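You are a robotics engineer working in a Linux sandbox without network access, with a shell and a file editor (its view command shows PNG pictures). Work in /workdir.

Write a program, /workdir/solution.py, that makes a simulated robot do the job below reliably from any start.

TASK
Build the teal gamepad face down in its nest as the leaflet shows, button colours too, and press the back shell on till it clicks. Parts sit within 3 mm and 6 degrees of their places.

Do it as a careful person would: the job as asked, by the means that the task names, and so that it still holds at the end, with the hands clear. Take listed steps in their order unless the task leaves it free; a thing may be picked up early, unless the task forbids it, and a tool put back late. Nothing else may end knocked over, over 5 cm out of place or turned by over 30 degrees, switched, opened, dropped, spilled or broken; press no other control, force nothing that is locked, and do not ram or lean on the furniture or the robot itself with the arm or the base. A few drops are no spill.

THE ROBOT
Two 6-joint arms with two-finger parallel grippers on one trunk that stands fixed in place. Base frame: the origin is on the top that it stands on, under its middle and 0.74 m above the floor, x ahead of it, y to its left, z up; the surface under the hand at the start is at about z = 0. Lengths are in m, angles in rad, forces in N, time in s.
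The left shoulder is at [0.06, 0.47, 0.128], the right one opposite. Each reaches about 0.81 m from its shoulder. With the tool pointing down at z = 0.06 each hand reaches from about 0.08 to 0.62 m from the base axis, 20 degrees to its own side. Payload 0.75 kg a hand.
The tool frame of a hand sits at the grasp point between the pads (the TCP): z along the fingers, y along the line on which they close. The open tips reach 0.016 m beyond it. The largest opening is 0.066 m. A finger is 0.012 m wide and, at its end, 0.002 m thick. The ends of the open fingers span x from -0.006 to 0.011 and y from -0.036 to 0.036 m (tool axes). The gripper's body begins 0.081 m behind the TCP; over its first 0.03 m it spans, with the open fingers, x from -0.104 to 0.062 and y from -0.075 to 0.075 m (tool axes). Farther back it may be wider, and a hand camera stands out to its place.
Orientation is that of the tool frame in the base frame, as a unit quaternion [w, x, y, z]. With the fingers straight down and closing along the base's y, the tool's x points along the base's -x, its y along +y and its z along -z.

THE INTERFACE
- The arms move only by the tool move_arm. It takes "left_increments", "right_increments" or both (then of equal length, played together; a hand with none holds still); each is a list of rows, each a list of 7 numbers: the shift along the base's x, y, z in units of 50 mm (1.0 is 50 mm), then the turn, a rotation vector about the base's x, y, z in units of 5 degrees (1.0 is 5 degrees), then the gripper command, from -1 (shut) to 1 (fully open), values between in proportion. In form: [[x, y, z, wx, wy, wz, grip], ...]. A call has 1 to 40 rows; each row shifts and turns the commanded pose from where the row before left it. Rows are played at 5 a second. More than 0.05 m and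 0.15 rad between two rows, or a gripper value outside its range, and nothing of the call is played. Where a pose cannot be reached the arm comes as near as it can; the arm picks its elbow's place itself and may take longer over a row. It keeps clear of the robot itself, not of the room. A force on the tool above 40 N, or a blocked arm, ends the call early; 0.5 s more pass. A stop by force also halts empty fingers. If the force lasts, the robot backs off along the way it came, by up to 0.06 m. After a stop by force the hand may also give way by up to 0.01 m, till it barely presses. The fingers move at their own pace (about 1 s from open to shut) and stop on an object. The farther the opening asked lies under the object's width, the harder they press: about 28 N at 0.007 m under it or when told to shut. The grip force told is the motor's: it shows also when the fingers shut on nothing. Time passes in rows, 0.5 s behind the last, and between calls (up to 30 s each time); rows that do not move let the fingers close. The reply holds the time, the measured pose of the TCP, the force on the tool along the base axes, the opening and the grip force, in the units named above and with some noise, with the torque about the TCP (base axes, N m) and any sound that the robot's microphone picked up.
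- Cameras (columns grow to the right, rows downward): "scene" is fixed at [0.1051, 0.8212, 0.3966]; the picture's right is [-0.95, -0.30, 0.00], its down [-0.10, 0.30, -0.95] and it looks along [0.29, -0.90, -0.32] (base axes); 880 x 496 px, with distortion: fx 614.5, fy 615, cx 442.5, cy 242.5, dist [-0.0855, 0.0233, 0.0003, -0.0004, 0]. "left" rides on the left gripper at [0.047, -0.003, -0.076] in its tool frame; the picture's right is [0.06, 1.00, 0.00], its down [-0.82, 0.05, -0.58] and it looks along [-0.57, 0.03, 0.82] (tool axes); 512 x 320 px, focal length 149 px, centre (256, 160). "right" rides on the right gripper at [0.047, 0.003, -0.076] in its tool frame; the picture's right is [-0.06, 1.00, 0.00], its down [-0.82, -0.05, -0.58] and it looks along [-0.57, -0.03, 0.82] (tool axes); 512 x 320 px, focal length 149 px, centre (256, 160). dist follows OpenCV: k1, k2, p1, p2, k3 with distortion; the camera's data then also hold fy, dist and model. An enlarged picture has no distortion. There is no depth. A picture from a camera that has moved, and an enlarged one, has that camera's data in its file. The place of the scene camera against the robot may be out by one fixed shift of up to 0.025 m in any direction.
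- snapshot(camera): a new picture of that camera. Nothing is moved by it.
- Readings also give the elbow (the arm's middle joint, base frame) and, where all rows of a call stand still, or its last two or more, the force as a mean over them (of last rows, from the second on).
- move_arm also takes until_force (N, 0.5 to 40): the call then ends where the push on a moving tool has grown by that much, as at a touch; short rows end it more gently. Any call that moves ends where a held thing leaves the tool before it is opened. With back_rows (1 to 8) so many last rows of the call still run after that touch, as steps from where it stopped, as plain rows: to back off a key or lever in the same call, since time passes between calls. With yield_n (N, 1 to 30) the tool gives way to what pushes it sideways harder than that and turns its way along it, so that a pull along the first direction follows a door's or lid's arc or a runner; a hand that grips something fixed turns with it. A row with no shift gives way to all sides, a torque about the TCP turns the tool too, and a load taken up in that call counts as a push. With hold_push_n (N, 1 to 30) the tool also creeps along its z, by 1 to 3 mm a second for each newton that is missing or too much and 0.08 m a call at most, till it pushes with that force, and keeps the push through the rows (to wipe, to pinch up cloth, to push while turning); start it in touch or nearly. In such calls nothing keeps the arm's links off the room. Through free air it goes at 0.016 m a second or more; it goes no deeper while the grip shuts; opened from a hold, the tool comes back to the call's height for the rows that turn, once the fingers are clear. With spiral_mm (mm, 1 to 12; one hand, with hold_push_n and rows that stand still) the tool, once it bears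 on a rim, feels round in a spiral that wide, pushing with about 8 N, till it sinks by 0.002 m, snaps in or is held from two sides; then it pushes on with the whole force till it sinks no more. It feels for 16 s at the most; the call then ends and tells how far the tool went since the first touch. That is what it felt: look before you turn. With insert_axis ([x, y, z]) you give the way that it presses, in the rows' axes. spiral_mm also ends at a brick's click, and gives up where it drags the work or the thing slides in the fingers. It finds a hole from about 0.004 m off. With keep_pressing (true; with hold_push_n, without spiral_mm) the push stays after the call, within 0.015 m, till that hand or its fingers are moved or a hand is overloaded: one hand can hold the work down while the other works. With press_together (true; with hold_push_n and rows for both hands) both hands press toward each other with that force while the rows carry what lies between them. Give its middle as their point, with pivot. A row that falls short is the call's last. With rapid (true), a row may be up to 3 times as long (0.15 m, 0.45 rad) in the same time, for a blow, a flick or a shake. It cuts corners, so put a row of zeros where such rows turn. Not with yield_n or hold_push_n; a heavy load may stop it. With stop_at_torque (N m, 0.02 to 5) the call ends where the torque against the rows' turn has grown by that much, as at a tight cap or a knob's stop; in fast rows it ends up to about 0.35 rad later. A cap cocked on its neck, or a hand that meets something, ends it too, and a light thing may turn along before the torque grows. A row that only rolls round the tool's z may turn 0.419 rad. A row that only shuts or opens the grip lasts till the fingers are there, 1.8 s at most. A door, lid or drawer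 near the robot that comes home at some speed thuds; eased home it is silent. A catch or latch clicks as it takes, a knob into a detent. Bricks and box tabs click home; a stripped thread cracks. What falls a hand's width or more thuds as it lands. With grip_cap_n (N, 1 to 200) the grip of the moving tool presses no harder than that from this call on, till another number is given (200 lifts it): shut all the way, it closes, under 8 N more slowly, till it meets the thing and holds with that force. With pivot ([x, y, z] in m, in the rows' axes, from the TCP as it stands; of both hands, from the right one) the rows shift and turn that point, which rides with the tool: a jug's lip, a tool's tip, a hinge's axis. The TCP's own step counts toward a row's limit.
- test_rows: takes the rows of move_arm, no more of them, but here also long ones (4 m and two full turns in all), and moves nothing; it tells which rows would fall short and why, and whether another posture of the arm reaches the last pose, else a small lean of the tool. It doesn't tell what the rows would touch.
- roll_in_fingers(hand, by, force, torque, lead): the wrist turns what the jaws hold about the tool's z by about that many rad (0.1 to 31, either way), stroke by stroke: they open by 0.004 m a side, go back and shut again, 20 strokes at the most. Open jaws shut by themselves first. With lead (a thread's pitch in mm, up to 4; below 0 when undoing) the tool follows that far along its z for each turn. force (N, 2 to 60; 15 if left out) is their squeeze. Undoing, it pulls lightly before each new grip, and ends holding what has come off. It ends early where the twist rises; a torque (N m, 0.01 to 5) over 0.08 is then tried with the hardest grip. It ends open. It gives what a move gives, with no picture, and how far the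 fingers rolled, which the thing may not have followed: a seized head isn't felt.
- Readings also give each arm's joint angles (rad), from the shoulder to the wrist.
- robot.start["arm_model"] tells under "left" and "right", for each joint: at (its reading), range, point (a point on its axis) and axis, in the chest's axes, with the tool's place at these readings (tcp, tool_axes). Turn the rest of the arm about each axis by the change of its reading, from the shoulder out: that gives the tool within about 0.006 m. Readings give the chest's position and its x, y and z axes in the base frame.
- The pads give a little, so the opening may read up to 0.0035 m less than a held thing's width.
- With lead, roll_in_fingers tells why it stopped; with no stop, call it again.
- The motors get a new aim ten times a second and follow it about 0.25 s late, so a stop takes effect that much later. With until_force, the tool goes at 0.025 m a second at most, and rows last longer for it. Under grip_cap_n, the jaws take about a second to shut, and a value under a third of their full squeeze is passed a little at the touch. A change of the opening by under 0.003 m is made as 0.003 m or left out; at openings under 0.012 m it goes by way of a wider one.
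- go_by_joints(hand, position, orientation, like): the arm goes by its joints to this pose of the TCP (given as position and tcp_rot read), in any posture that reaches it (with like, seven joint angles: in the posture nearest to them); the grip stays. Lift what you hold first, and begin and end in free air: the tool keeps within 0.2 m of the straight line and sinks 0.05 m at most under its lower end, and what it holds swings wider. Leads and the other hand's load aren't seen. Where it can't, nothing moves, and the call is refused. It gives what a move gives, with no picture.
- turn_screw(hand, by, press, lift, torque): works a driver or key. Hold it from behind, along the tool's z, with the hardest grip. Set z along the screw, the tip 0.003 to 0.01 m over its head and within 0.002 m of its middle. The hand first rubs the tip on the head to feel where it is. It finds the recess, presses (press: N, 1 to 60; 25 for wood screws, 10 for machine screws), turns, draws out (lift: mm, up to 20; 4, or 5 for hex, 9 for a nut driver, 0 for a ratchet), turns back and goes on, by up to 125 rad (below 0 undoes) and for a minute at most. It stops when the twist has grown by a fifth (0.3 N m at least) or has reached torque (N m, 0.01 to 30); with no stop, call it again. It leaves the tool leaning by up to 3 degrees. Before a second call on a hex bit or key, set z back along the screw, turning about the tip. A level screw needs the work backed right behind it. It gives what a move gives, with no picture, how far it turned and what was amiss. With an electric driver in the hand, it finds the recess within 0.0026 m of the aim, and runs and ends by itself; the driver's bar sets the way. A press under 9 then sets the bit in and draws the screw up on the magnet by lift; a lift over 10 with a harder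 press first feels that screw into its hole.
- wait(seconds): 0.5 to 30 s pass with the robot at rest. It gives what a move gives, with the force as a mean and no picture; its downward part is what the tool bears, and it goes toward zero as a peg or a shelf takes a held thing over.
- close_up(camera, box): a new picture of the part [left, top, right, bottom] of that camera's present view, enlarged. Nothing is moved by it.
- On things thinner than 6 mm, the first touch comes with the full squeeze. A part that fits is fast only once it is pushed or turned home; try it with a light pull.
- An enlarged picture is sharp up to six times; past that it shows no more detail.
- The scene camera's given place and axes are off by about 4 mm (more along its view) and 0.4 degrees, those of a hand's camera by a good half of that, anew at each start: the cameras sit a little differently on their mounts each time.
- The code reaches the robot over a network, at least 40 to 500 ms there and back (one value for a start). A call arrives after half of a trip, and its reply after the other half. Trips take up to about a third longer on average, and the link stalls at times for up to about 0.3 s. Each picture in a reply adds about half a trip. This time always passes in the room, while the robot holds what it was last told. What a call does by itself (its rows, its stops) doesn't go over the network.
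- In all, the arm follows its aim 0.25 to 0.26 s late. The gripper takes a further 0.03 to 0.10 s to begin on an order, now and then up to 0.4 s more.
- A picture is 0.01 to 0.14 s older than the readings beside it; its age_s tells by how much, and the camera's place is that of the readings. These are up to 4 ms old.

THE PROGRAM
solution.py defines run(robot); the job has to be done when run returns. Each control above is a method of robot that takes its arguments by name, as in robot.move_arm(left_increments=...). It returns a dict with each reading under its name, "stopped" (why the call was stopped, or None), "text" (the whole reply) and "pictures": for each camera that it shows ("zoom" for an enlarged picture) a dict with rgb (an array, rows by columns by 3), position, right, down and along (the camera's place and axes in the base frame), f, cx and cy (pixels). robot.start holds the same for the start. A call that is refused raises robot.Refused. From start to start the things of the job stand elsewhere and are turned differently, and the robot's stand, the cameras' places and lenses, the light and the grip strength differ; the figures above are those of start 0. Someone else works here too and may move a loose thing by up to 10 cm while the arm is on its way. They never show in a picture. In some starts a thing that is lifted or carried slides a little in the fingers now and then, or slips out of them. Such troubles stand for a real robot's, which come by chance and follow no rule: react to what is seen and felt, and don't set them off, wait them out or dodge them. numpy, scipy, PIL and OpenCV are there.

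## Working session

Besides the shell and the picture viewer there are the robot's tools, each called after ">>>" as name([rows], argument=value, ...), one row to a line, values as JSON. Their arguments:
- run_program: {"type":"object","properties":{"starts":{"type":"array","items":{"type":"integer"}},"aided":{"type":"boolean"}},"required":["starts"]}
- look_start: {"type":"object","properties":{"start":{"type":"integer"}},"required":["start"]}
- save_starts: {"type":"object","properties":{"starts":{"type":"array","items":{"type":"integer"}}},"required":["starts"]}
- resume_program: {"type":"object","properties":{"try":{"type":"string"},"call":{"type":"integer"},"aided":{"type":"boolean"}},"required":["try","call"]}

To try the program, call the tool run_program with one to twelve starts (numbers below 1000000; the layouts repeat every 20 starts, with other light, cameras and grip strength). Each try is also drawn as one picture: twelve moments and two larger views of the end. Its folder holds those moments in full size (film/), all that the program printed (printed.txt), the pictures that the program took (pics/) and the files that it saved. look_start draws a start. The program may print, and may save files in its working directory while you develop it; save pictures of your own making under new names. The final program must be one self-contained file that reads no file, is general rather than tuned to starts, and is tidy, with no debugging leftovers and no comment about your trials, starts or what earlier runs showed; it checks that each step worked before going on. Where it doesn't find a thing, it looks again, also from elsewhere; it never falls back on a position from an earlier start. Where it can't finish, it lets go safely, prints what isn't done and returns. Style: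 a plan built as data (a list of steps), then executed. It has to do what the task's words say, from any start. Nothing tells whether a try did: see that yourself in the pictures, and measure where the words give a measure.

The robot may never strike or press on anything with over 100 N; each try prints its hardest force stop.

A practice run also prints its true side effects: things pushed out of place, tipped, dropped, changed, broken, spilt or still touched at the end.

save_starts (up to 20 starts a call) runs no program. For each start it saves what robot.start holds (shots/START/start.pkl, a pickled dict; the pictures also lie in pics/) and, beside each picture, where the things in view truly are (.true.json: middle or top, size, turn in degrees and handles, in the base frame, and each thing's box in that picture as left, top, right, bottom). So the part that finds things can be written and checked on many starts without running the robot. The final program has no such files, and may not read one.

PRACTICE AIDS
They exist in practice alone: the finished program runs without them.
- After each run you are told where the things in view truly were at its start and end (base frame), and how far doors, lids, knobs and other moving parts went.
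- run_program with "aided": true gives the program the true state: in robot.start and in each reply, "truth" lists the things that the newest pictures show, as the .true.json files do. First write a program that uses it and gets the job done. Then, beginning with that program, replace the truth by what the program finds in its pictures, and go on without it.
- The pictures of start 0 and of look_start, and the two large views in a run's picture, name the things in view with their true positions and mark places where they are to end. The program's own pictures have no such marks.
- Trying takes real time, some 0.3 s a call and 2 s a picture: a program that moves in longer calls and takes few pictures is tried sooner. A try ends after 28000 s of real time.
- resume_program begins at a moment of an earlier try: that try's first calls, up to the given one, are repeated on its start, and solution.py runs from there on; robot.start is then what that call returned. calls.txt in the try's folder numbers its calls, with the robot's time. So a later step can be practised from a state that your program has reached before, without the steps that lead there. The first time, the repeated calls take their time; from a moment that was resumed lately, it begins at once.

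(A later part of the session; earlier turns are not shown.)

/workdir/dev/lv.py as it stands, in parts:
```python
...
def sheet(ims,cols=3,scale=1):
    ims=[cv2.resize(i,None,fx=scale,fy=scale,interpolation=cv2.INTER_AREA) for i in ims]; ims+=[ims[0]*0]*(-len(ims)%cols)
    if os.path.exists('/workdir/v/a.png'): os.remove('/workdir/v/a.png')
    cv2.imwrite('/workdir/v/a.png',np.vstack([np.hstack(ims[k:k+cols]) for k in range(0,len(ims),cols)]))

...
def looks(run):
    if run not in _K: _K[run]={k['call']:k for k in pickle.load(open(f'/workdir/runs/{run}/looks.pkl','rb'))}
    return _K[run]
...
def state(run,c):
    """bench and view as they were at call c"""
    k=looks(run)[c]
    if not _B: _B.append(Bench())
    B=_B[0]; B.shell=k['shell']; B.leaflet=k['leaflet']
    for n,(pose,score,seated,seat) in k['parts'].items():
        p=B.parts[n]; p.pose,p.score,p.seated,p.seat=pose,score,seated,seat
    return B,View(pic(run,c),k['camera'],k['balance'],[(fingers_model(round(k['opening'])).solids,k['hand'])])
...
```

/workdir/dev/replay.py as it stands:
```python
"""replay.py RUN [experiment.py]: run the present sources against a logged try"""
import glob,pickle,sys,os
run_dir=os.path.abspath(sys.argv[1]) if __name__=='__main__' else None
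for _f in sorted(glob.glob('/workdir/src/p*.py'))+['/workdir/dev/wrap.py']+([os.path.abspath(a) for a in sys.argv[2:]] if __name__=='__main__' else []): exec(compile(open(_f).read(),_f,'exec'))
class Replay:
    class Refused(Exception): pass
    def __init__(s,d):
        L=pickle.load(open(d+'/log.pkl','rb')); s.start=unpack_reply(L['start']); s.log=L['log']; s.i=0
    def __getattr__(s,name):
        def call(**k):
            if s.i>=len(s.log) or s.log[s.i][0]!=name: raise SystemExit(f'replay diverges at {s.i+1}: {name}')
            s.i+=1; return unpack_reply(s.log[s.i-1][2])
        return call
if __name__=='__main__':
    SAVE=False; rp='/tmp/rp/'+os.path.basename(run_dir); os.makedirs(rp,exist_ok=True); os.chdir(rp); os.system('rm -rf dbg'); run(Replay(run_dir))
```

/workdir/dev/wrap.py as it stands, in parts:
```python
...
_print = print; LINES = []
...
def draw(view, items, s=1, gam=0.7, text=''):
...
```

```bash
cd /workdir; sed -n 3,62p runs/019_start35/dev.txt | cut -c1-210
```

```text
[67 153s] survey red button:0.95 yellow button:0.94 green button:0.88 blue button:0.86 cross:0.87 left pad:0.88 left motor:0.86 right pad:0.93 right motor:0.75 main board:0.86 battery:0.98 back shell:0.93
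[67 153s] ===== red button
[69 161s] located [440.5 -64.1   0.4] tilt 1.8 yaw -0.1 s0.95
[69 161s] plan right final c2.3 w14 o26.0 pick az 180 lean 4 put az -0 lean 5 q3 1.32
[73 177s]   pick q0.90 n76 [ 0.7  1.3 -1.1  1.1  0.6 -0.5] 
[77 182s]   down pick left -0.5 [-0.4 -0.5 -0.5 -0.   0.2  0. ] 11.9/1.5/4 4.8/0.2/3 2.7/1.0/4 -0.5/0.6/2
[79 184s]   grip 12.6
[83 196s]   see_shell q0.99 n352 [-0.2  0.3  0.1 -0.4 -0.1  0.1] 
[84 196s]   measure_load q0.78 n60 [-0.  -0.   1.6  0.   1.1 -0.1] 
[84 196s]   measure_load q0.83 n50 [ -2.4  -0.1  -0.8   1.1 -17.2   0.1] 
[91 205s]   down insert left 0.1 [-0.5 -0.2  0.1  0.2 -0.1  0.1] 15.8/0.1/3 10.5/0.3/4 7.6/0.6/1 4.8/0.6/-1 2.2/1.0/3 1.6/0.4/3 0.1/0.6/4
[95 211s]   see_shell q0.99 n339 [-0.5  0.3 -0.1 -0.4 -0.1 -0.1] 
[96 211s]   check q0.94 n49 [-0.  -0.4 -0.6 -0.2 -0.7 -3. ] across 0.4 along 0.6
[96 211s] ===== yellow button
[98 216s] located [440.9  49.4  -0.3] tilt 7.7 yaw 6.5 s0.97
[98 216s] plan left final c3.2 w14 o26.0 pick az -173 lean 11 put az 75 lean 5 q3 1.01
[102 234s]   pick q1.00 n63 [-2.5 -1.1 -0.7 -1.1 12.7  0.6] 
[109 252s]   down pick left -1.5 [-3.1  5.4 -1.5  0.  -0.1  0.1] 16.0/8.0/-0 14.7/6.1/-1 9.0/7.5/-3 11.7/3.7/3 5.8/6.5/2 1.5/7.1/-1 -1.5/6.3/-2
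[111 255s]   grip 12.6
[117 271s]   see_shell q0.98 n182 [ 0.6 -0.4 -0.1  0.2  0.3 -0. ] 
[118 271s]   measure_load q0.75 n69 [ 1.5  0.3 -1.3 -1.1 -1.6 -1.1] 
[118 271s]   measure_load q0.96 n57 [ -0.1  -0.1  -3.    0.7 -13.5   0.6] 
[126 281s]   down insert left 3.7 [ 0.7 -0.8  3.6 -0.2 -0.3  0. ] 14.8/1.6/0 9.2/0.3/-0 7.6/0.3/-0 8.4/0.5/-1 6.1/1.0/3 4.5/1.2/4 3.7/1.0/10
[128 283s]   see_shell q0.99 n178 [ 0.  -0.2 -0.4  0.1  0.3 -0. ] 
[129 283s]   measure_load q0.77 n72 [ 0.1  0.  -0.5  0.2 -0.8  1.4] 
[129 283s]   measure_load q0.95 n57 [ -1.5  -0.3  -1.8   0.8 -11.9   1.9] 
[137 294s]   down insert left 4.3 [ 1.7 -1.6  4.7 -0.4 -0.2 -0.1] 17.1/2.8/4 13.2/0.4/-0 11.9/0.2/3 8.8/1.3/4 6.1/0.4/-1 4.6/1.5/6 4.3/1.5/12
[139 296s]   see_shell q0.98 n180 [ 0.1 -0.  -0.2  0.1  0.3 -0. ] 
[140 296s]   measure_load q0.76 n69 [-0.1 -0.1 -0.1  0.2 -0.5  0.9] 
[140 296s]   measure_load q0.92 n39 [ -1.6   0.   -1.3  -0.3 -10.9  -0.5] 
[148 306s]   down insert left 0.6 [ 0.1 -1.7  0.6 -0.4 -0.3 -0.5] 20.2/2.2/1 15.7/1.0/4 10.6/1.7/4 8.9/0.7/-0 6.9/1.4/3 5.0/2.2/6 4.4/2.3/12 0.6/1.7/5
[152 314s]   see_shell q0.41 n310 [-0.3 -0.3 -0.3 -0.2  0.1  0.2] 
[153 314s]   check q1.00 n44 [-0.8 -0.2 -2.7 -3.8  3.6 -2.5] across 1.8 along 2.1
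[155 317s]   see_shell q0.44 n272 [-0.2 -0.6  0.2 -0.5  0.2  0.3] 
[156 317s]   check q1.00 n44 [-0.8 -0.4 -2.8 -3.7  3.7 -0.7] across 1.6 along 2.4
[158 322s]   see_shell q0.52 n294 [ 1.6  0.3 -0.5 -0.2  0.1  2.1] 
[159 322s]   check q0.98 n46 [-0.   0.1 -1.4 -4.   3.2 -3. ] across 1.2 along 1.0
[161 327s]   see_shell q0.32 n341 [ 0.3  1.2  2.  -0.2  0.5 -0.1] 
[162 327s]   check q0.78 n45 [ 0.6  0.6 -0.4 -5.3  4.6  0.4] across 1.6 along -0.5
[162 327s] >>> Trouble: the yellow button does not sit right.
[164 330s]   see_shell q0.55 n369 [-0.6  0.5  1.  -0.3  0.  -1. ] 
[164 330s] ===== yellow button
[168 341s] located [297.8 -39.   26.9] tilt 1.1 yaw 2.2 s0.94
[168 341s] plan right final c2.6 w14 o26.0 pick az 137 lean -1 put az 61 lean -0 q3 1.34
[171 357s]   pick q0.56 n68 [ 0.6 -0.3 -9.7 -0.4  1.2 -0.7] 
[176 363s]   down pick left -1.3 [ 0.6  0.6 -1.3 -0.   0.1 -0.2] 11.9/0.8/2 5.5/0.9/3 2.6/0.3/5 1.6/0.2/4 -1.3/0.8/0
[177 365s]   grip 0.0
[179 369s] >>> Trouble: the fingers missed the yellow button.
[181 376s]   see_shell q0.62 n390 [ 0.2 -1.8  0.8 -0.3  0.1 -0.6] 
[181 376s] ===== yellow button
[185 387s] located [298.1 -40.4  26.1] tilt 8.1 yaw 1.8 s0.90
[185 387s] plan right final c4.2 w14 o19.0 pick az 77 lean 4 put az -105 lean -5 q3 1.28
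[187 398s]   pick q0.93 n68 [-0.5 -1.3 -7.6  5.4  3.9  4.7] 
[194 409s]   down pick left 0.1 [ 0.5  0.9  0.1  0.3 -0.3  0.1] 24.0/0.8/-1 13.7/0.9/4 5.6/0.3/2 2.8/0.3/4 2.0/0.5/6 1.3/0.9/9 0.1/1.0/7
[195 410s]   grip 0.0
[197 414s] >>> Trouble: the fingers missed the yellow button.
[199 421s]   see_shell q0.75 n393 [-2.7  0.   0.9  0.3  0.  -1.5] 
[199 421s] ===== yellow button
[201 424s] located [298.8 -39.   25.4] tilt 5.3 yaw -19.9 s0.73
[201 424s] plan right final c5.4 w14 o19.0 pick az 70 lean -5 put az 89 lean -10 q3 1.53
```

```bash
cd /workdir/dev; cat > dv.py <<'E'
"""dv.py RUN COLS call[_k] ... : debug overlays (or raw views)"""
from lv import *
from replay import _print
run=sys.argv[1]; ims=[]
for a in sys.argv[3:]:
    c,k=(a.split('_')+['0'])[:2]; c=int(c)
    f=f'/workdir/runs/{run}/dbg/{c:04d}_{k}.jpg'
    if os.path.exists(f): ims.append(cv2.imread(f))
    elif c in looks(run): B,v=state(run,c); ims.append(draw(v,[],text=str(c)))
    else: _print('no',c)
sheet(ims,int(sys.argv[2]))
E
python3 dv.py 019_start35 3 98 102 118 129 139 140 152 153 168
```

```text
(no output)
```

View /workdir/v/a.png

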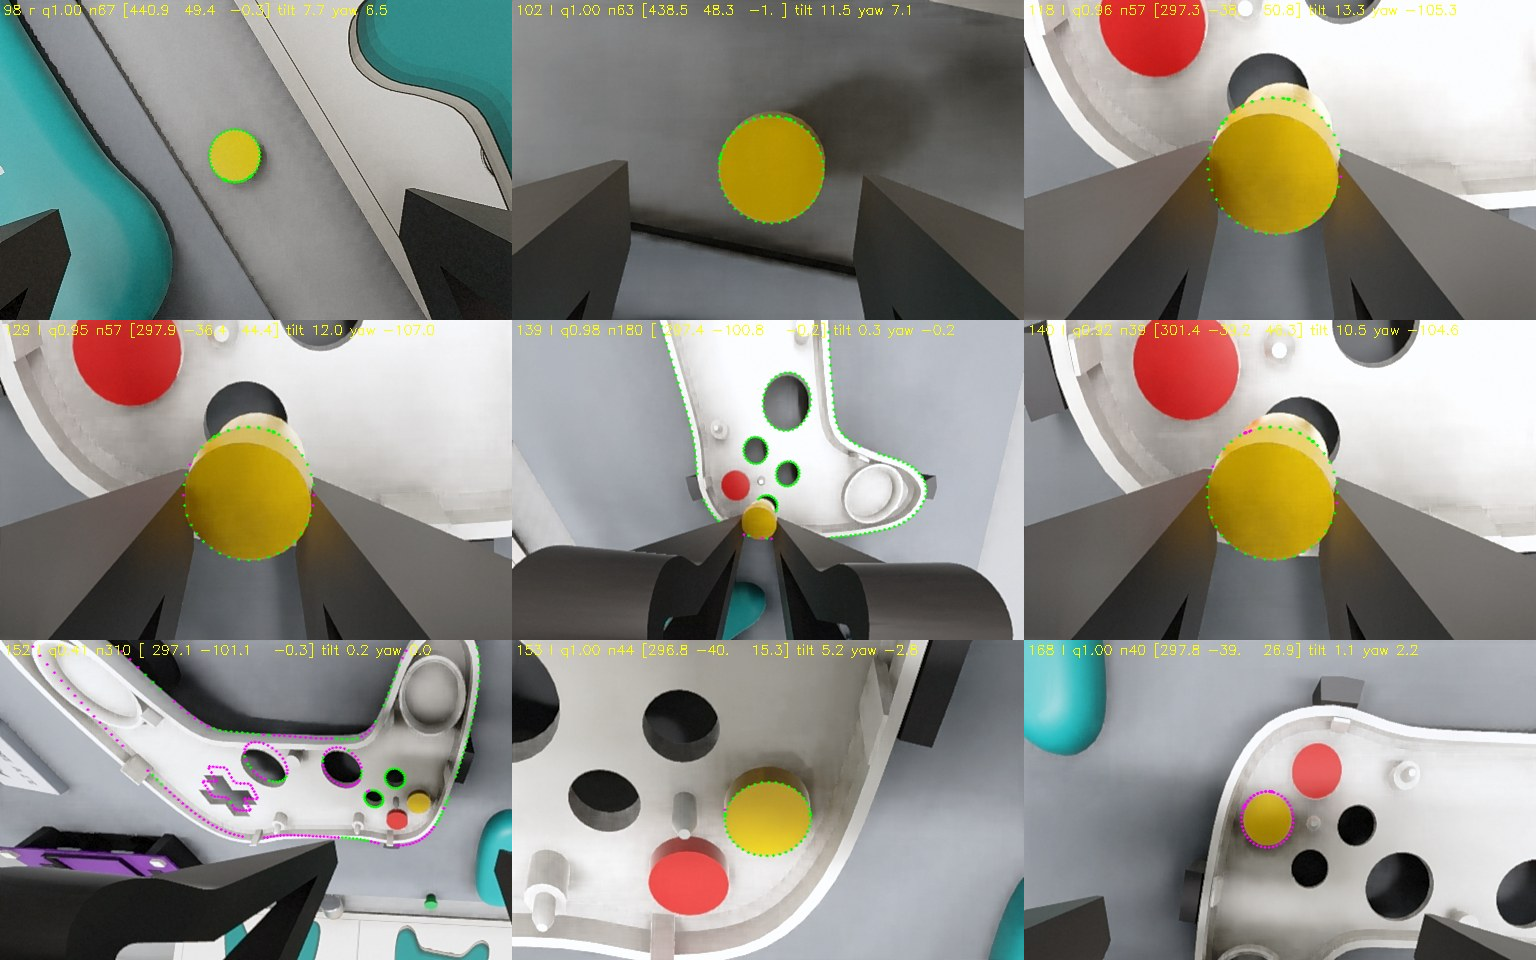

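```bash
cd /workdir; ls runs/019_start35/film runs/019_start22/film; rm -f v/a.png; python3 - <<'E'
import json,cv2,numpy as np
ims=[]
for s in (0,8,9,12,19,11):
    T=json.load(open(f'shots/{s}/pics/000_scene.true.json'))
    im=cv2.imread(f'shots/{s}/pics/000_scene.png')
    b=[t for t in T['things'] if 'front shell' in t['name']][0]['box']
    cx,cy=(b[0]+b[2])//2,(b[1]+b[3])//2+10
    c=cv2.getRectSubPix(im,(170,110),(cx,cy)); ims.append((255*(cv2.resize(c,None,fx=3,fy=3,interpolation=cv2.INTER_CUBIC)/255)**.6).astype(np.uint8))
cv2.imwrite('v/a.png',np.vstack([np.hstack(ims[k:k+3]) for k in range(0,6,3)]))
E
```

```text
runs/019_start22/film:
00_0s.png
01_26s.png
02_72s.png
03_114s.png
04_156s.png
05_195s.png
06_280s.png
07_350s.png
08_435s.png
09_538s.png
10_744s.png
11_865s.png

runs/019_start35/film:
00_0s.png
01_25s.png
02_57s.png
03_82s.png
04_116s.png
05_161s.png
06_208s.png
07_269s.png
08_341s.png
09_402s.png
10_504s.png
11_598s.png
```

View /workdir/v/a.png

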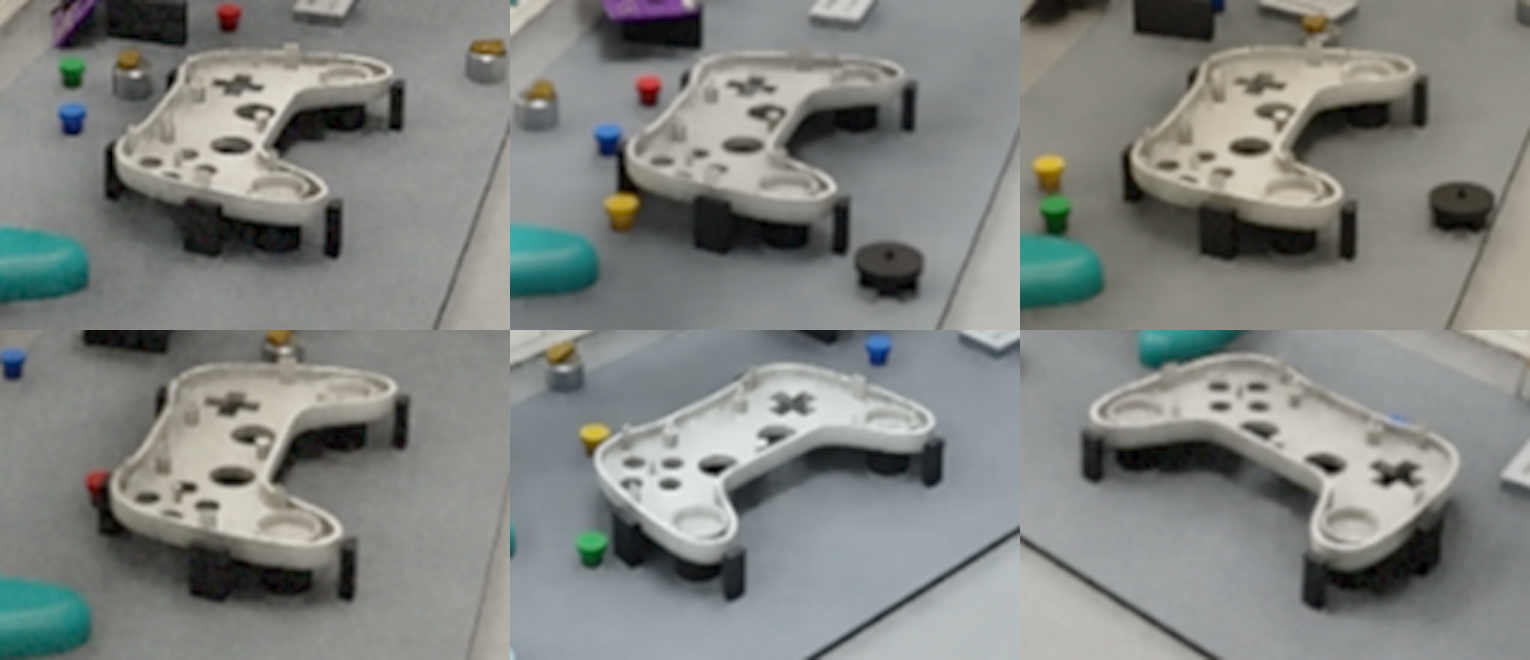

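View /workdir/runs/019_start35/film.png

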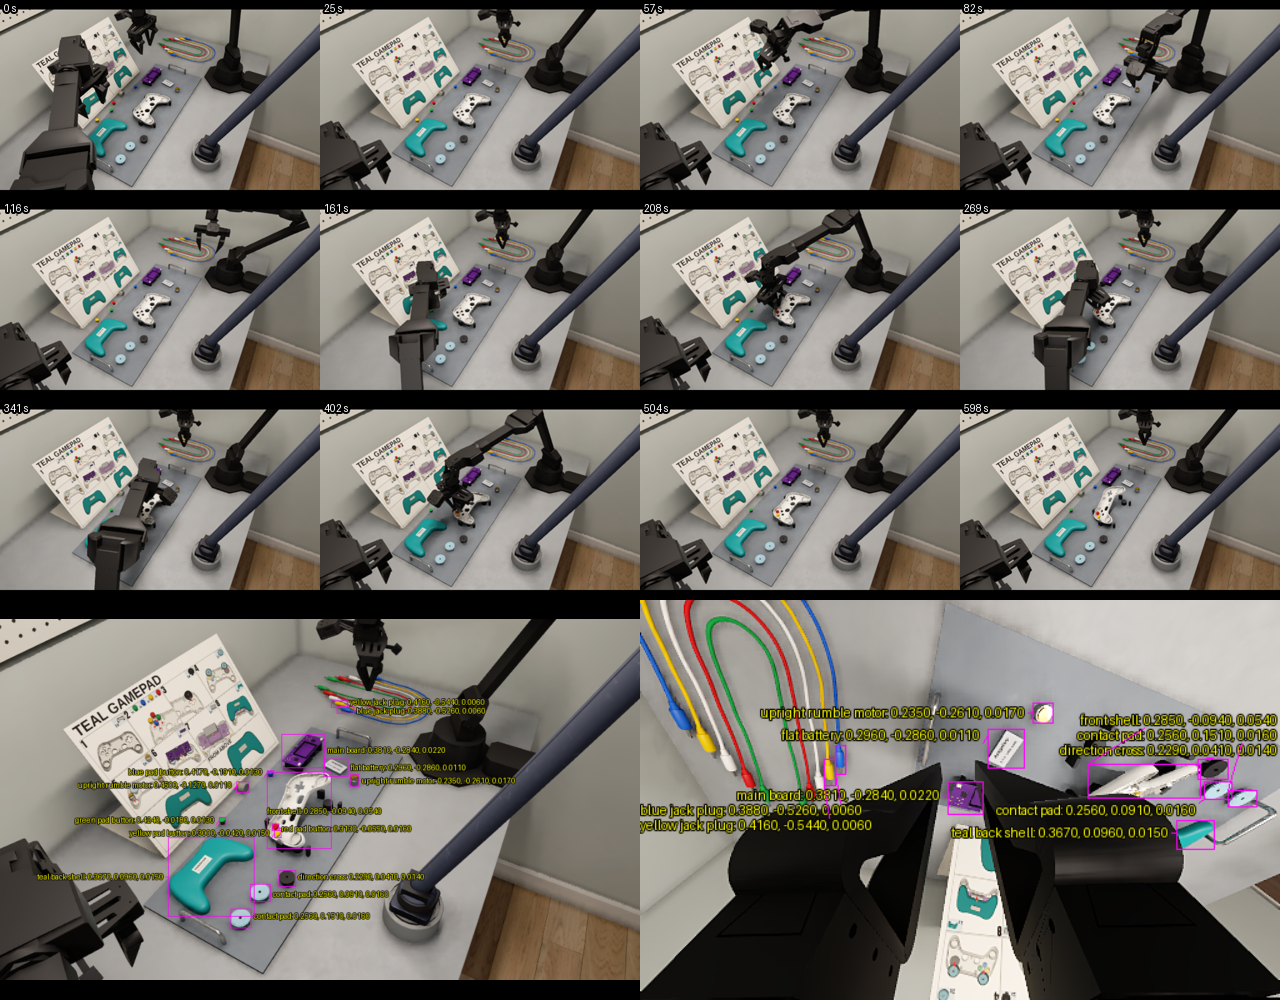

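```bash
cd /workdir; wc -l src/*; cat src/p1_geometry.py src/p2_models.py
```

```text
  190 src/p1_geometry.py
  214 src/p2_models.py
  308 src/p3_vision.py
  256 src/p4_arms.py
  387 src/p5_planning.py
  180 src/p6_bench.py
  443 src/p7_job.py
 1978 total
"""Build the teal gamepad in its nest, as its leaflet shows.

Lengths are in mm. A pose is a 4x4 matrix in the base frame. Every part has a small
model (convex pieces and edges) that is fitted to enlarged hand camera pictures. The
arms are calibrated on the front shell, grasps are planned against a height map of the
bench, and each part is measured in the fingers before it is set in and checked after.
"""
from copy import copy
from dataclasses import dataclass, replace
from functools import lru_cache
from itertools import chain, permutations, product

import cv2
import numpy as np
from scipy.interpolate import CubicSpline
from scipy.optimize import least_squares
from scipy.spatial import ConvexHull
from scipy.spatial.transform import Rotation

X, Y, Z = np.eye(3)


class Trouble(Exception):
    """A step did not work out; the message says how."""


# ----------------------------------------------------------------------------- geometry

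def pose_of(shift=(0, 0, 0), turn=(0, 0, 0)):
    """The pose with this shift and rotation vector (rad); both may be stacks."""
    shift, turn = np.broadcast_arrays(np.asarray(shift, float), np.asarray(turn, float))
    pose = np.zeros(shift.shape[:-1] + (4, 4))
    turns = Rotation.from_rotvec(turn.reshape(-1, 3).copy()).as_matrix()
    pose[..., :3, :3] = turns.reshape(shift.shape[:-1] + (3, 3))
    pose[..., :3, 3] = shift
    pose[..., 3, 3] = 1
    return pose


def turned(axis, degrees):
    return pose_of(turn=np.radians(np.asarray(degrees, float))[..., None] * axis)


def pose_from_axes(axes, place):
    """The pose whose x, y and z axes are the given (rounded) rows."""
    u, _, v = np.linalg.svd(np.array(axes, float).T)
    pose = pose_of(place)
    pose[:3, :3] = u @ v
    return pose


inv = np.linalg.inv


def apply(pose, points):
    return np.asarray(points, float) @ pose[:3, :3].T + pose[:3, 3]


def unit(v):
    return v / np.maximum(np.linalg.norm(v, axis=-1, keepdims=True), 1e-9)


def norm(v):
    return float(np.linalg.norm(v))


def moved(pose, step):
    """The pose shifted by step[:3] and turned about its own origin by step[3:], in base axes."""
    new = pose_of(pose[:3, 3] + step[:3], step[3:])
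    new[:3, :3] = new[:3, :3] @ pose[:3, :3]
    return new


def raised(pose, height):
    return pose_of(height * Z) @ pose


def gap(pose, start):
    """The step that moves start to pose."""
    turn = Rotation.from_matrix(pose[:3, :3] @ start[:3, :3].T).as_rotvec()
    return np.r_[pose[:3, 3] - start[:3, 3], turn]


def spun_like(pose, other):
    """The pose, turned about its own z so that its x points as the other's does."""
    return pose @ turned(Z, heading_of(other[:3, 0] @ pose[:3, :3]))


def tilt_of(pose):
    return np.degrees(np.arccos(np.clip(pose[..., 2, 2], -1, 1)))


def heading_of(direction):
    return np.degrees(np.arctan2(direction[1], direction[0]))


def angle_about(axis, a, b):
    """The signed angle from a to b, seen along the axis."""
    along = (a @ axis) * (b @ axis)
    return np.arctan2(np.cross(a, b) @ axis, (a * b).sum(-1) - along)


def grid(xs, ys, z=0.0):
    return np.array([(x, y, z) for x in xs for y in ys], float)


def circle(radius, centre=(0, 0), corners=40):
    angle = np.arange(corners) * 2 * np.pi / corners
    return np.c_[np.cos(angle), np.sin(angle)] * radius + centre


def rectangle(half_x, half_y, centre=(0, 0)):
    return np.array([(1, 1), (-1, 1), (-1, -1), (1, -1)]) * [half_x, half_y] + np.array(centre, float)


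def plus_sign(reach, half, centre=(0, 0)):
    arm = np.array([(reach, -half), (reach, half), (half, half)], float)
    quarter = np.array([(0, 1), (-1, 0)])
    return np.vstack([arm @ np.linalg.matrix_power(quarter, k) for k in range(4)]) + centre


def rings_of(outline, levels):
    """Copies of a counter-clockwise outline, one for each (inset, height)."""
    along = unit(np.roll(outline, -1, 0) - outline)
    out = np.c_[along[:, 1], -along[:, 0]]
    before = np.roll(out, 1, 0)
    mitre = (out + before) / (1 + (out * before).sum(1, keepdims=True))
    return np.array([np.c_[outline - inset * mitre, np.full(len(outline), z)] for inset, z in levels])


class Solid:
    """A convex piece; `coloured` tells whether it shows its part's colour."""

    def __init__(self, points, coloured=True):
        points = np.reshape(points, (-1, 3)).astype(float)
        hull = ConvexHull(points)
        self.points = points[hull.vertices]
        self.planes = np.unique(hull.equations.round(4), axis=0)
        self.coloured = coloured

    def span(self, origin, rays):
        """Where origin + t * ray enters and leaves the piece; it enters later if it misses."""
        slope = rays @ self.planes[:, :3].T
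        slope = np.where(abs(slope) < 1e-9, 1e-9, slope)
        t = -(origin @ self.planes[:, :3].T + self.planes[:, 3]) / slope
        return np.where(slope < 0, t, -np.inf).max(-1), np.where(slope > 0, t, np.inf).min(-1)


def prism(outline, low, high, coloured=True):
    return Solid(rings_of(outline, [(0, low), (0, high)]), coloured)


def colour_key(rgb):
    """Weights of red, green and blue that answer to this colour and not to grey."""
    chroma = np.array(rgb, float) - np.mean(rgb)
    return unit(chroma)


LIGHT = np.ones(3) / 3
EDGE = np.dtype([("at", float, 3), ("along", float, 3), ("upper", float, 3), ("lower", float, 3),
                 ("key", float, 3), ("signed", bool), ("ridge", bool)])


def edges_of(outline, levels, key, ridges=(), signed=True, outlines=True, spacing=1.2):
    """Sample points on the edges of a body lofted through the levels.

    An edge counts where it is part of the body's outline, and the rings named in `ridges`
    also wherever the face above them shows. Across a signed edge the key falls outward.
    """
    rings = rings_of(outline, levels)
    forward = np.roll(rings, -1, 1) - rings
    upward = rings[1:] - rings[:-1]
    sides = unit(np.cross(forward[:-1], upward))
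    faces = np.concatenate([[-Z + 0 * rings[0]], sides, [Z + 0 * rings[0]]])
    lines = [(rings[k], forward[k], faces[k + 1], faces[k], k in ridges)
             for k in range(len(rings)) if outlines or k in ridges]
    if outlines:
        lines += [(rings[k], upward[k], np.roll(sides[k], 1, 0), sides[k], False) for k in range(len(sides))]
    samples = []
    for starts, runs, uppers, lowers, ridge in lines:
        for start, run, upper, lower in zip(starts, runs, uppers, lowers):
            count = max(1, round(norm(run) / spacing))
            samples += [(start + run * (k + 0.5) / count, unit(run), upper, lower, key, signed, ridge)
                        for k in range(count)]
    return np.array(samples, EDGE)


def marking(outline, height, key, spacing=1.2):
    """The border of a flat patch that faces up."""
    return edges_of(outline, [(0, height)], key, ridges=[0], outlines=False, spacing=spacing)


# ------------------------------------------------------------------------------- models

@dataclass(eq=False)
class Model:
    """The shape and looks of a thing, with its origin in the middle of its underside."""
    solids: list
    edges: np.ndarray
    colour: object = None       # (hue, hue tolerance, least saturation), "dark" or "light"
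    bold_print: object = None   # points on the print that tells the ends of a symmetric thing apart

    def __post_init__(self):
        self.points = np.vstack([solid.points for solid in self.solids])
        self.middle = (self.points.min(0) + self.points.max(0)) / 2
        self.radius = np.linalg.norm(self.points - self.middle, axis=1).max()
        self.surface = np.vstack([self.points, self.edges["at"][::4]])
        tinted = np.vstack([solid.points for solid in self.solids if solid.coloured])
        self.spot = (tinted.min(0) + tinted.max(0)) / 2     # the middle of the coloured pieces
        self.area = ConvexHull(tinted[:, :2]).volume

    def corners(self, pose, spare):
        """Points around the thing, for framing a picture."""
        low, high = self.points.min(0) - spare * (X + Y), self.points.max(0) + spare * (X + Y)
        return apply(pose, np.vstack([grid((low[0], high[0]), (low[1], high[1]), z) for z in (low[2], high[2])]))


BOARD_TOP, PEDESTAL_TOP, STAND_TOP = 6.0, 14.0, 32.0
FLOOR, RIM, PCB_SEAT, TAB_TOP = 27.0, 35.0, 36.0, 44.0
LID_SEAT = 36.5                             # where the back shell rests until it is pressed home
PCB_THICK, FRAME_TOP, STICK_LENGTH, STEM_LENGTH = 1.6, 5.6, 25.0, 9.0
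LABEL = np.array([-7.5, 0.0, 18.0])         # the middle of the label on the back shell
CLUSTER, CROSS_HOLE = np.array([0.0, 48.0]), np.array([0.0, -48.0])
BUTTON_HOLES = {"far": (13, 48), "left": (0, 61), "near": (-13, 48), "right": (0, 35)}
CUPS = [(-51, 65), (-51, -65)]
HALF_OUTLINE = np.array([
    (24.11, 0), (24.16, 11.57), (24.65, 24.49), (26.72, 34.36), (28.64, 45.34), (26.87, 56.14),
    (22.04, 64.51), (13.03, 71.19), (-0.87, 76.2), (-14.76, 78.94), (-32.63, 81.66), (-50.55, 82.71),
    (-61.41, 81.74), (-68.88, 78.06), (-74.04, 68.67), (-70.37, 59.32), (-62.05, 52.3), (-51.92, 46.98),
    (-42.18, 41.08), (-35.6, 33.44), (-34.3, 22.49), (-33.99, 10.58), (-34.17, 0)])
BUTTON_COLOURS = {"red": ((200, 25, 25), (0, 14, 0.55)), "yellow": ((230, 180, 10), (47, 12, 0.6)),
                  "green": ((25, 160, 65), (138, 20, 0.5)), "blue": ((20, 80, 200), (219, 16, 0.55))}
TEAL = (177, 14, 0.45)


def gamepad_outline(corners):
    loop = np.vstack([HALF_OUTLINE, HALF_OUTLINE[-2:0:-1] * [1, -1], HALF_OUTLINE[:1]])
    length = np.r_[0, np.cumsum(np.linalg.norm(np.diff(loop, axis=0), axis=1))]
    return CubicSpline(length, loop, bc_type="periodic")(np.arange(corners) * length[-1] / corners)


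def gamepad_pieces(levels):
    """A body with the gamepad's outline, as a waist and two handles of three pieces each."""
    outline = gamepad_outline(160)
    rings = rings_of(outline, [(inset + 0.4, z) for inset, z in levels])
    x, y = outline.T
    regions = [abs(y) < 25]
    for out in (y, -y):
        regions += [(out > 21) & (out < 38), (out > 34) & (x > -43), (out > 34) & (x < -38)]
    return [Solid(rings[:, region]) for region in regions]


def front_shell_model():
    """The front shell; its frame is also the work board's, with z = 0 on the bench."""
    holes = [circle(5.6, centre, 24) for centre in BUTTON_HOLES.values()]
    holes += [circle(10.2, (-17, y), 32) for y in (20, -20)] + [plus_sign(13.27, 4.77, CROSS_HOLE)]
    edges = [marking(hole[::-1], FLOOR, LIGHT, 2) for hole in holes]
    edges.append(marking(gamepad_outline(220), RIM, LIGHT, 3))
    return Model(gamepad_pieces([(0, FLOOR - 3), (0, FLOOR)]), np.concatenate(edges), "light")


def shell_fittings():
    """What stands on the front shell's floor, and the nest around it."""
    def wall(outline, thickness, top):
        rings = rings_of(outline, [(0, FLOOR), (thickness, FLOOR), (0, top), (thickness, top)])
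        return [Solid(rings[:, [k - 1, k]]) for k in range(len(outline))]

    solids = wall(gamepad_outline(56), 2.2, RIM) + [prism(circle(2, CLUSTER, 8), FLOOR, 35.5),
                                                   prism(circle(3, (-25.5, 0), 8), FLOOR, PCB_SEAT)]
    for side in (1, -1):
        solids += wall(circle(13.5, (-51, 65 * side), 12), 1.8, 33)
        solids += [prism(circle(3.5, (13, 24 * side), 8), FLOOR, PCB_SEAT),
                   prism(circle(2, (13, 24 * side), 8), PCB_SEAT, 43)]
        for half, (x, y), low, high in [((1, 4), (25, 43), FLOOR, TAB_TOP), ((4, 1.5), (-21, 76), FLOOR, TAB_TOP),
                                        ((3.5, 2.5), (-44.5, 46), FLOOR, TAB_TOP), ((3, 6), (32, 45), 0, 33),
                                        ((8, 3.5), (-24, 84), 0, 33), ((3, 5.5), (-78, 68), 0, 33)]:
            solids.append(prism(rectangle(*half, (x, y * side)), low, high))
    return solids


def board_fittings():
    """The work board with its handles, the pads' pedestals and the main board's stands."""
    solids = [prism(rectangle(130, 310), 0, BOARD_TOP)]
    solids += [prism(rectangle(54, 5, (0, y)), BOARD_TOP, 44) for y in (300, -300)]
    solids += [prism(circle(12, (-45, y), 12), BOARD_TOP, PEDESTAL_TOP) for y in (190, 250)]
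    solids += [prism(rectangle(23, 4, (80, y)), BOARD_TOP, STAND_TOP) for y in (-140, -230)]
    return solids


def button_model(name):
    rgb, colour = BUTTON_COLOURS[name]
    levels = [(2.7, 0), (1.7, 1), (1.7, 9), (0, 9), (0, 13)]
    solids = [Solid(rings_of(circle(7, corners=24), part)) for part in (levels[:3], levels[3:])]
    return Model(solids, edges_of(circle(7), levels, colour_key(rgb), ridges=[4], spacing=0.8), colour)


def cross_model(lifted):
    """A disc on four arms; the arms stand out from their shadow only once it is lifted."""
    solids = [prism(circle(15, corners=24), 9, 13), prism(rectangle(13, 4.5), 0, 9),
              prism(rectangle(4.5, 13), 0, 9), prism(circle(2, corners=12), 13, 17)]
    nub = edges_of(circle(2, corners=20), [(0, 13), (0, 16)], LIGHT, signed=False, spacing=0.6)
    edges = [edges_of(circle(15, corners=72), [(0, 9), (0, 13)], LIGHT, ridges=[1], signed=False), nub[nub["at"][:, 2] < 16]]
    if lifted:
        edges.append(edges_of(plus_sign(13, 4.5), [(0, 0), (0, 9)], -LIGHT, spacing=0.5))
    return Model(solids, np.concatenate(edges), "dark")


def pad_model():
    key = colour_key((140, 190, 215)) + LIGHT / 2
    edges = [edges_of(circle(17.5, corners=72), [(0, 0), (0, 3)], key, ridges=[1]),
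             marking(circle(2.5, corners=20)[::-1], 3.1, key)]
    return Model([prism(circle(17.5, corners=24), 0, 3)], np.concatenate(edges), (196, 12, 0.17))


def motor_model():
    """A steel can under a brass weight that lies toward x."""
    key = colour_key((190, 140, 30))
    angle = np.radians(np.linspace(-103.5, 103.5, 21))
    weight = 8.6 * np.c_[np.cos(angle), np.sin(angle)]
    can = [(1, 0), (0, 1), (0, 15), (1, 16)]
    edges = [edges_of(circle(11, corners=48), can, LIGHT, ridges=[0, 2, 3], signed=False),
             edges_of(weight, [(0, 16.5), (0, 20.7)], key, ridges=[1], spacing=0.9),
             marking(circle(1.1, corners=10)[::-1], 21, key)]
    solids = [Solid(rings_of(circle(11, corners=24), can), False), prism(weight, 16.5, 20.7)]
    return Model(solids, np.concatenate(edges), (41, 14, 0.5))


def main_board_model():
    """The main board, with z = 0 on its underside; the thumbsticks hang below."""
    key = colour_key((105, 30, 135))
    plate, frame = rectangle(24, 60), rectangle(17.3, 27.3, (-4, 0))
    edges = [edges_of(plate, [(0, 0), (0, PCB_THICK)], key, spacing=2.5),
             edges_of(frame, [(0, PCB_THICK), (0, FRAME_TOP)], -key, spacing=2.5)]
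    solids = [prism(plate, 0, PCB_THICK)]
    walls = rings_of(frame, [(0, PCB_THICK), (2, PCB_THICK), (0, FRAME_TOP), (0.7, FRAME_TOP)])
    solids += [Solid(walls[:, [k - 1, k]], False) for k in range(4)]
    for side in (1, -1):
        edges += [marking(circle(2.3, (19, 24 * side), 10)[::-1], PCB_THICK, key),
                  marking(rectangle(5, 5, (-4, 41 * side))[::-1], PCB_THICK + 1, key, 2.5)]
        solids += [prism(rectangle(2.5, 3.5, (-19.5, 54 * side)), PCB_THICK, 5, False),
                   prism(rectangle(5, 5, (-4, 41 * side)), PCB_THICK, PCB_THICK + 1, False),
                   prism(rectangle(8, 8, (-11, 20 * side)), -7, 0, False),
                   prism(circle(8.5, (-11, 20 * side), 12), -STICK_LENGTH, -21, False),
                   prism(circle(4, (-11, 20 * side), 8), -21, -7, False)]
    solids.append(prism(rectangle(3.5, 5, (21, 0)), PCB_THICK, 4.8, False))
    return Model(solids, np.concatenate(edges), (282, 22, 0.4))


def battery_model():
    """Only its top looks light; the sides mirror the bench. The maker's name lies toward x."""
    outline = rectangle(14.75, 24.75)
    edges = edges_of(outline, [(0, 0.6), (0, 8.5)], LIGHT, ridges=[1], signed=False)
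    name = grid(np.linspace(4, 10, 13), np.linspace(-16, 16, 65), 9).reshape(13, 65, 3)
    return Model([prism(rectangle(15, 25), 0, 8.2, False), prism(outline, 8.2, 9)], edges, "light", name)


def back_shell_model():
    key = colour_key((10, 150, 145))
    profile = [(0.3, 0), (0.3, 7), (1.7, 11.4), (3.4, 14.5), (6.6, 17.1), (10.5, 18)]
    edges = [edges_of(gamepad_outline(160), profile, key, spacing=4),
             marking(rectangle(9.25, 20.3, LABEL[:2])[::-1], LABEL[2], key, 2)]
    return Model(gamepad_pieces(profile), np.concatenate(edges), TEAL)


LEAFLET_LEAN = turned(Y, -62)
DIAMOND = np.array([230.0, 51.0, 0.0])      # the middle of the four buttons in the second panel
DIAMOND_SPOTS = {"far": (8, -2), "left": (1.1, 9.9), "near": (-7.5, 1.5), "right": (-1.5, -9.5)}


def leaflet_model():
    """The sheet, with x up along it from the middle of its foot, known by its view from above."""
    drawing = pose_of((64, -101, 0)) @ np.diag([0.667, 0.667, 1, 1])
    edges = [marking(0.667 * gamepad_outline(120) + drawing[:2, 3], 0, -LIGHT, 3),
             marking(rectangle(150, 210, (150, 0)), 0, LIGHT, 12)]
    return Model([Solid(apply(drawing, solid.points)) for solid in gamepad_pieces([(0, -1), (0, 0)])],
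                 np.concatenate(edges), (172, 16, 0.45))


def leaflet_stand():
    return [Solid(np.vstack([grid((0, 300), (-210, 210), -0.5), grid((91,), (-210, 210), -170)]))]


def finger_points(opening, side, backs):
    """Corners of one finger at these distances from its tip, in the hand's frame.

    That frame has the tool's axes, and its origin midway between the very tips.
    """
    return np.array([[(x, side * (opening / 2 + y), -back) for x, y in
                      [(4.6 + 0.215 * back, 0.085 * back), (4.6 + 0.215 * back, 1.8 + 0.41 * back),
                       (-4.6 - 0.335 * back, 1.8 + 0.5 * back), (-4.6 - 0.335 * back, 0.085 * back)]]
                     for back in backs])


@lru_cache(None)
def fingers_model(opening):
    """Both fingers, with the edges near their tips that stand out against the bench."""
    samples, solids = [], []
    for side in (1, -1):
        tip, low, high, root = finger_points(opening, side, (0, 22, 35, 88))
        solids += [Solid([tip, root]), prism(rectangle(22, 24, (-7, side * (opening / 2 + 38))), -80, -46)]
        for start, end in [(tip[3], tip[0]), (tip[1], low[1]), (high[3], tip[3])]:
            samples += [(start + (end - start) * k, -side * unit(end - start), X - Z, -X + Z, -LIGHT, True, False)
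                        for k in np.linspace(0.12, 0.88, 16)]
    return Model(solids, np.array(samples, EDGE))
```

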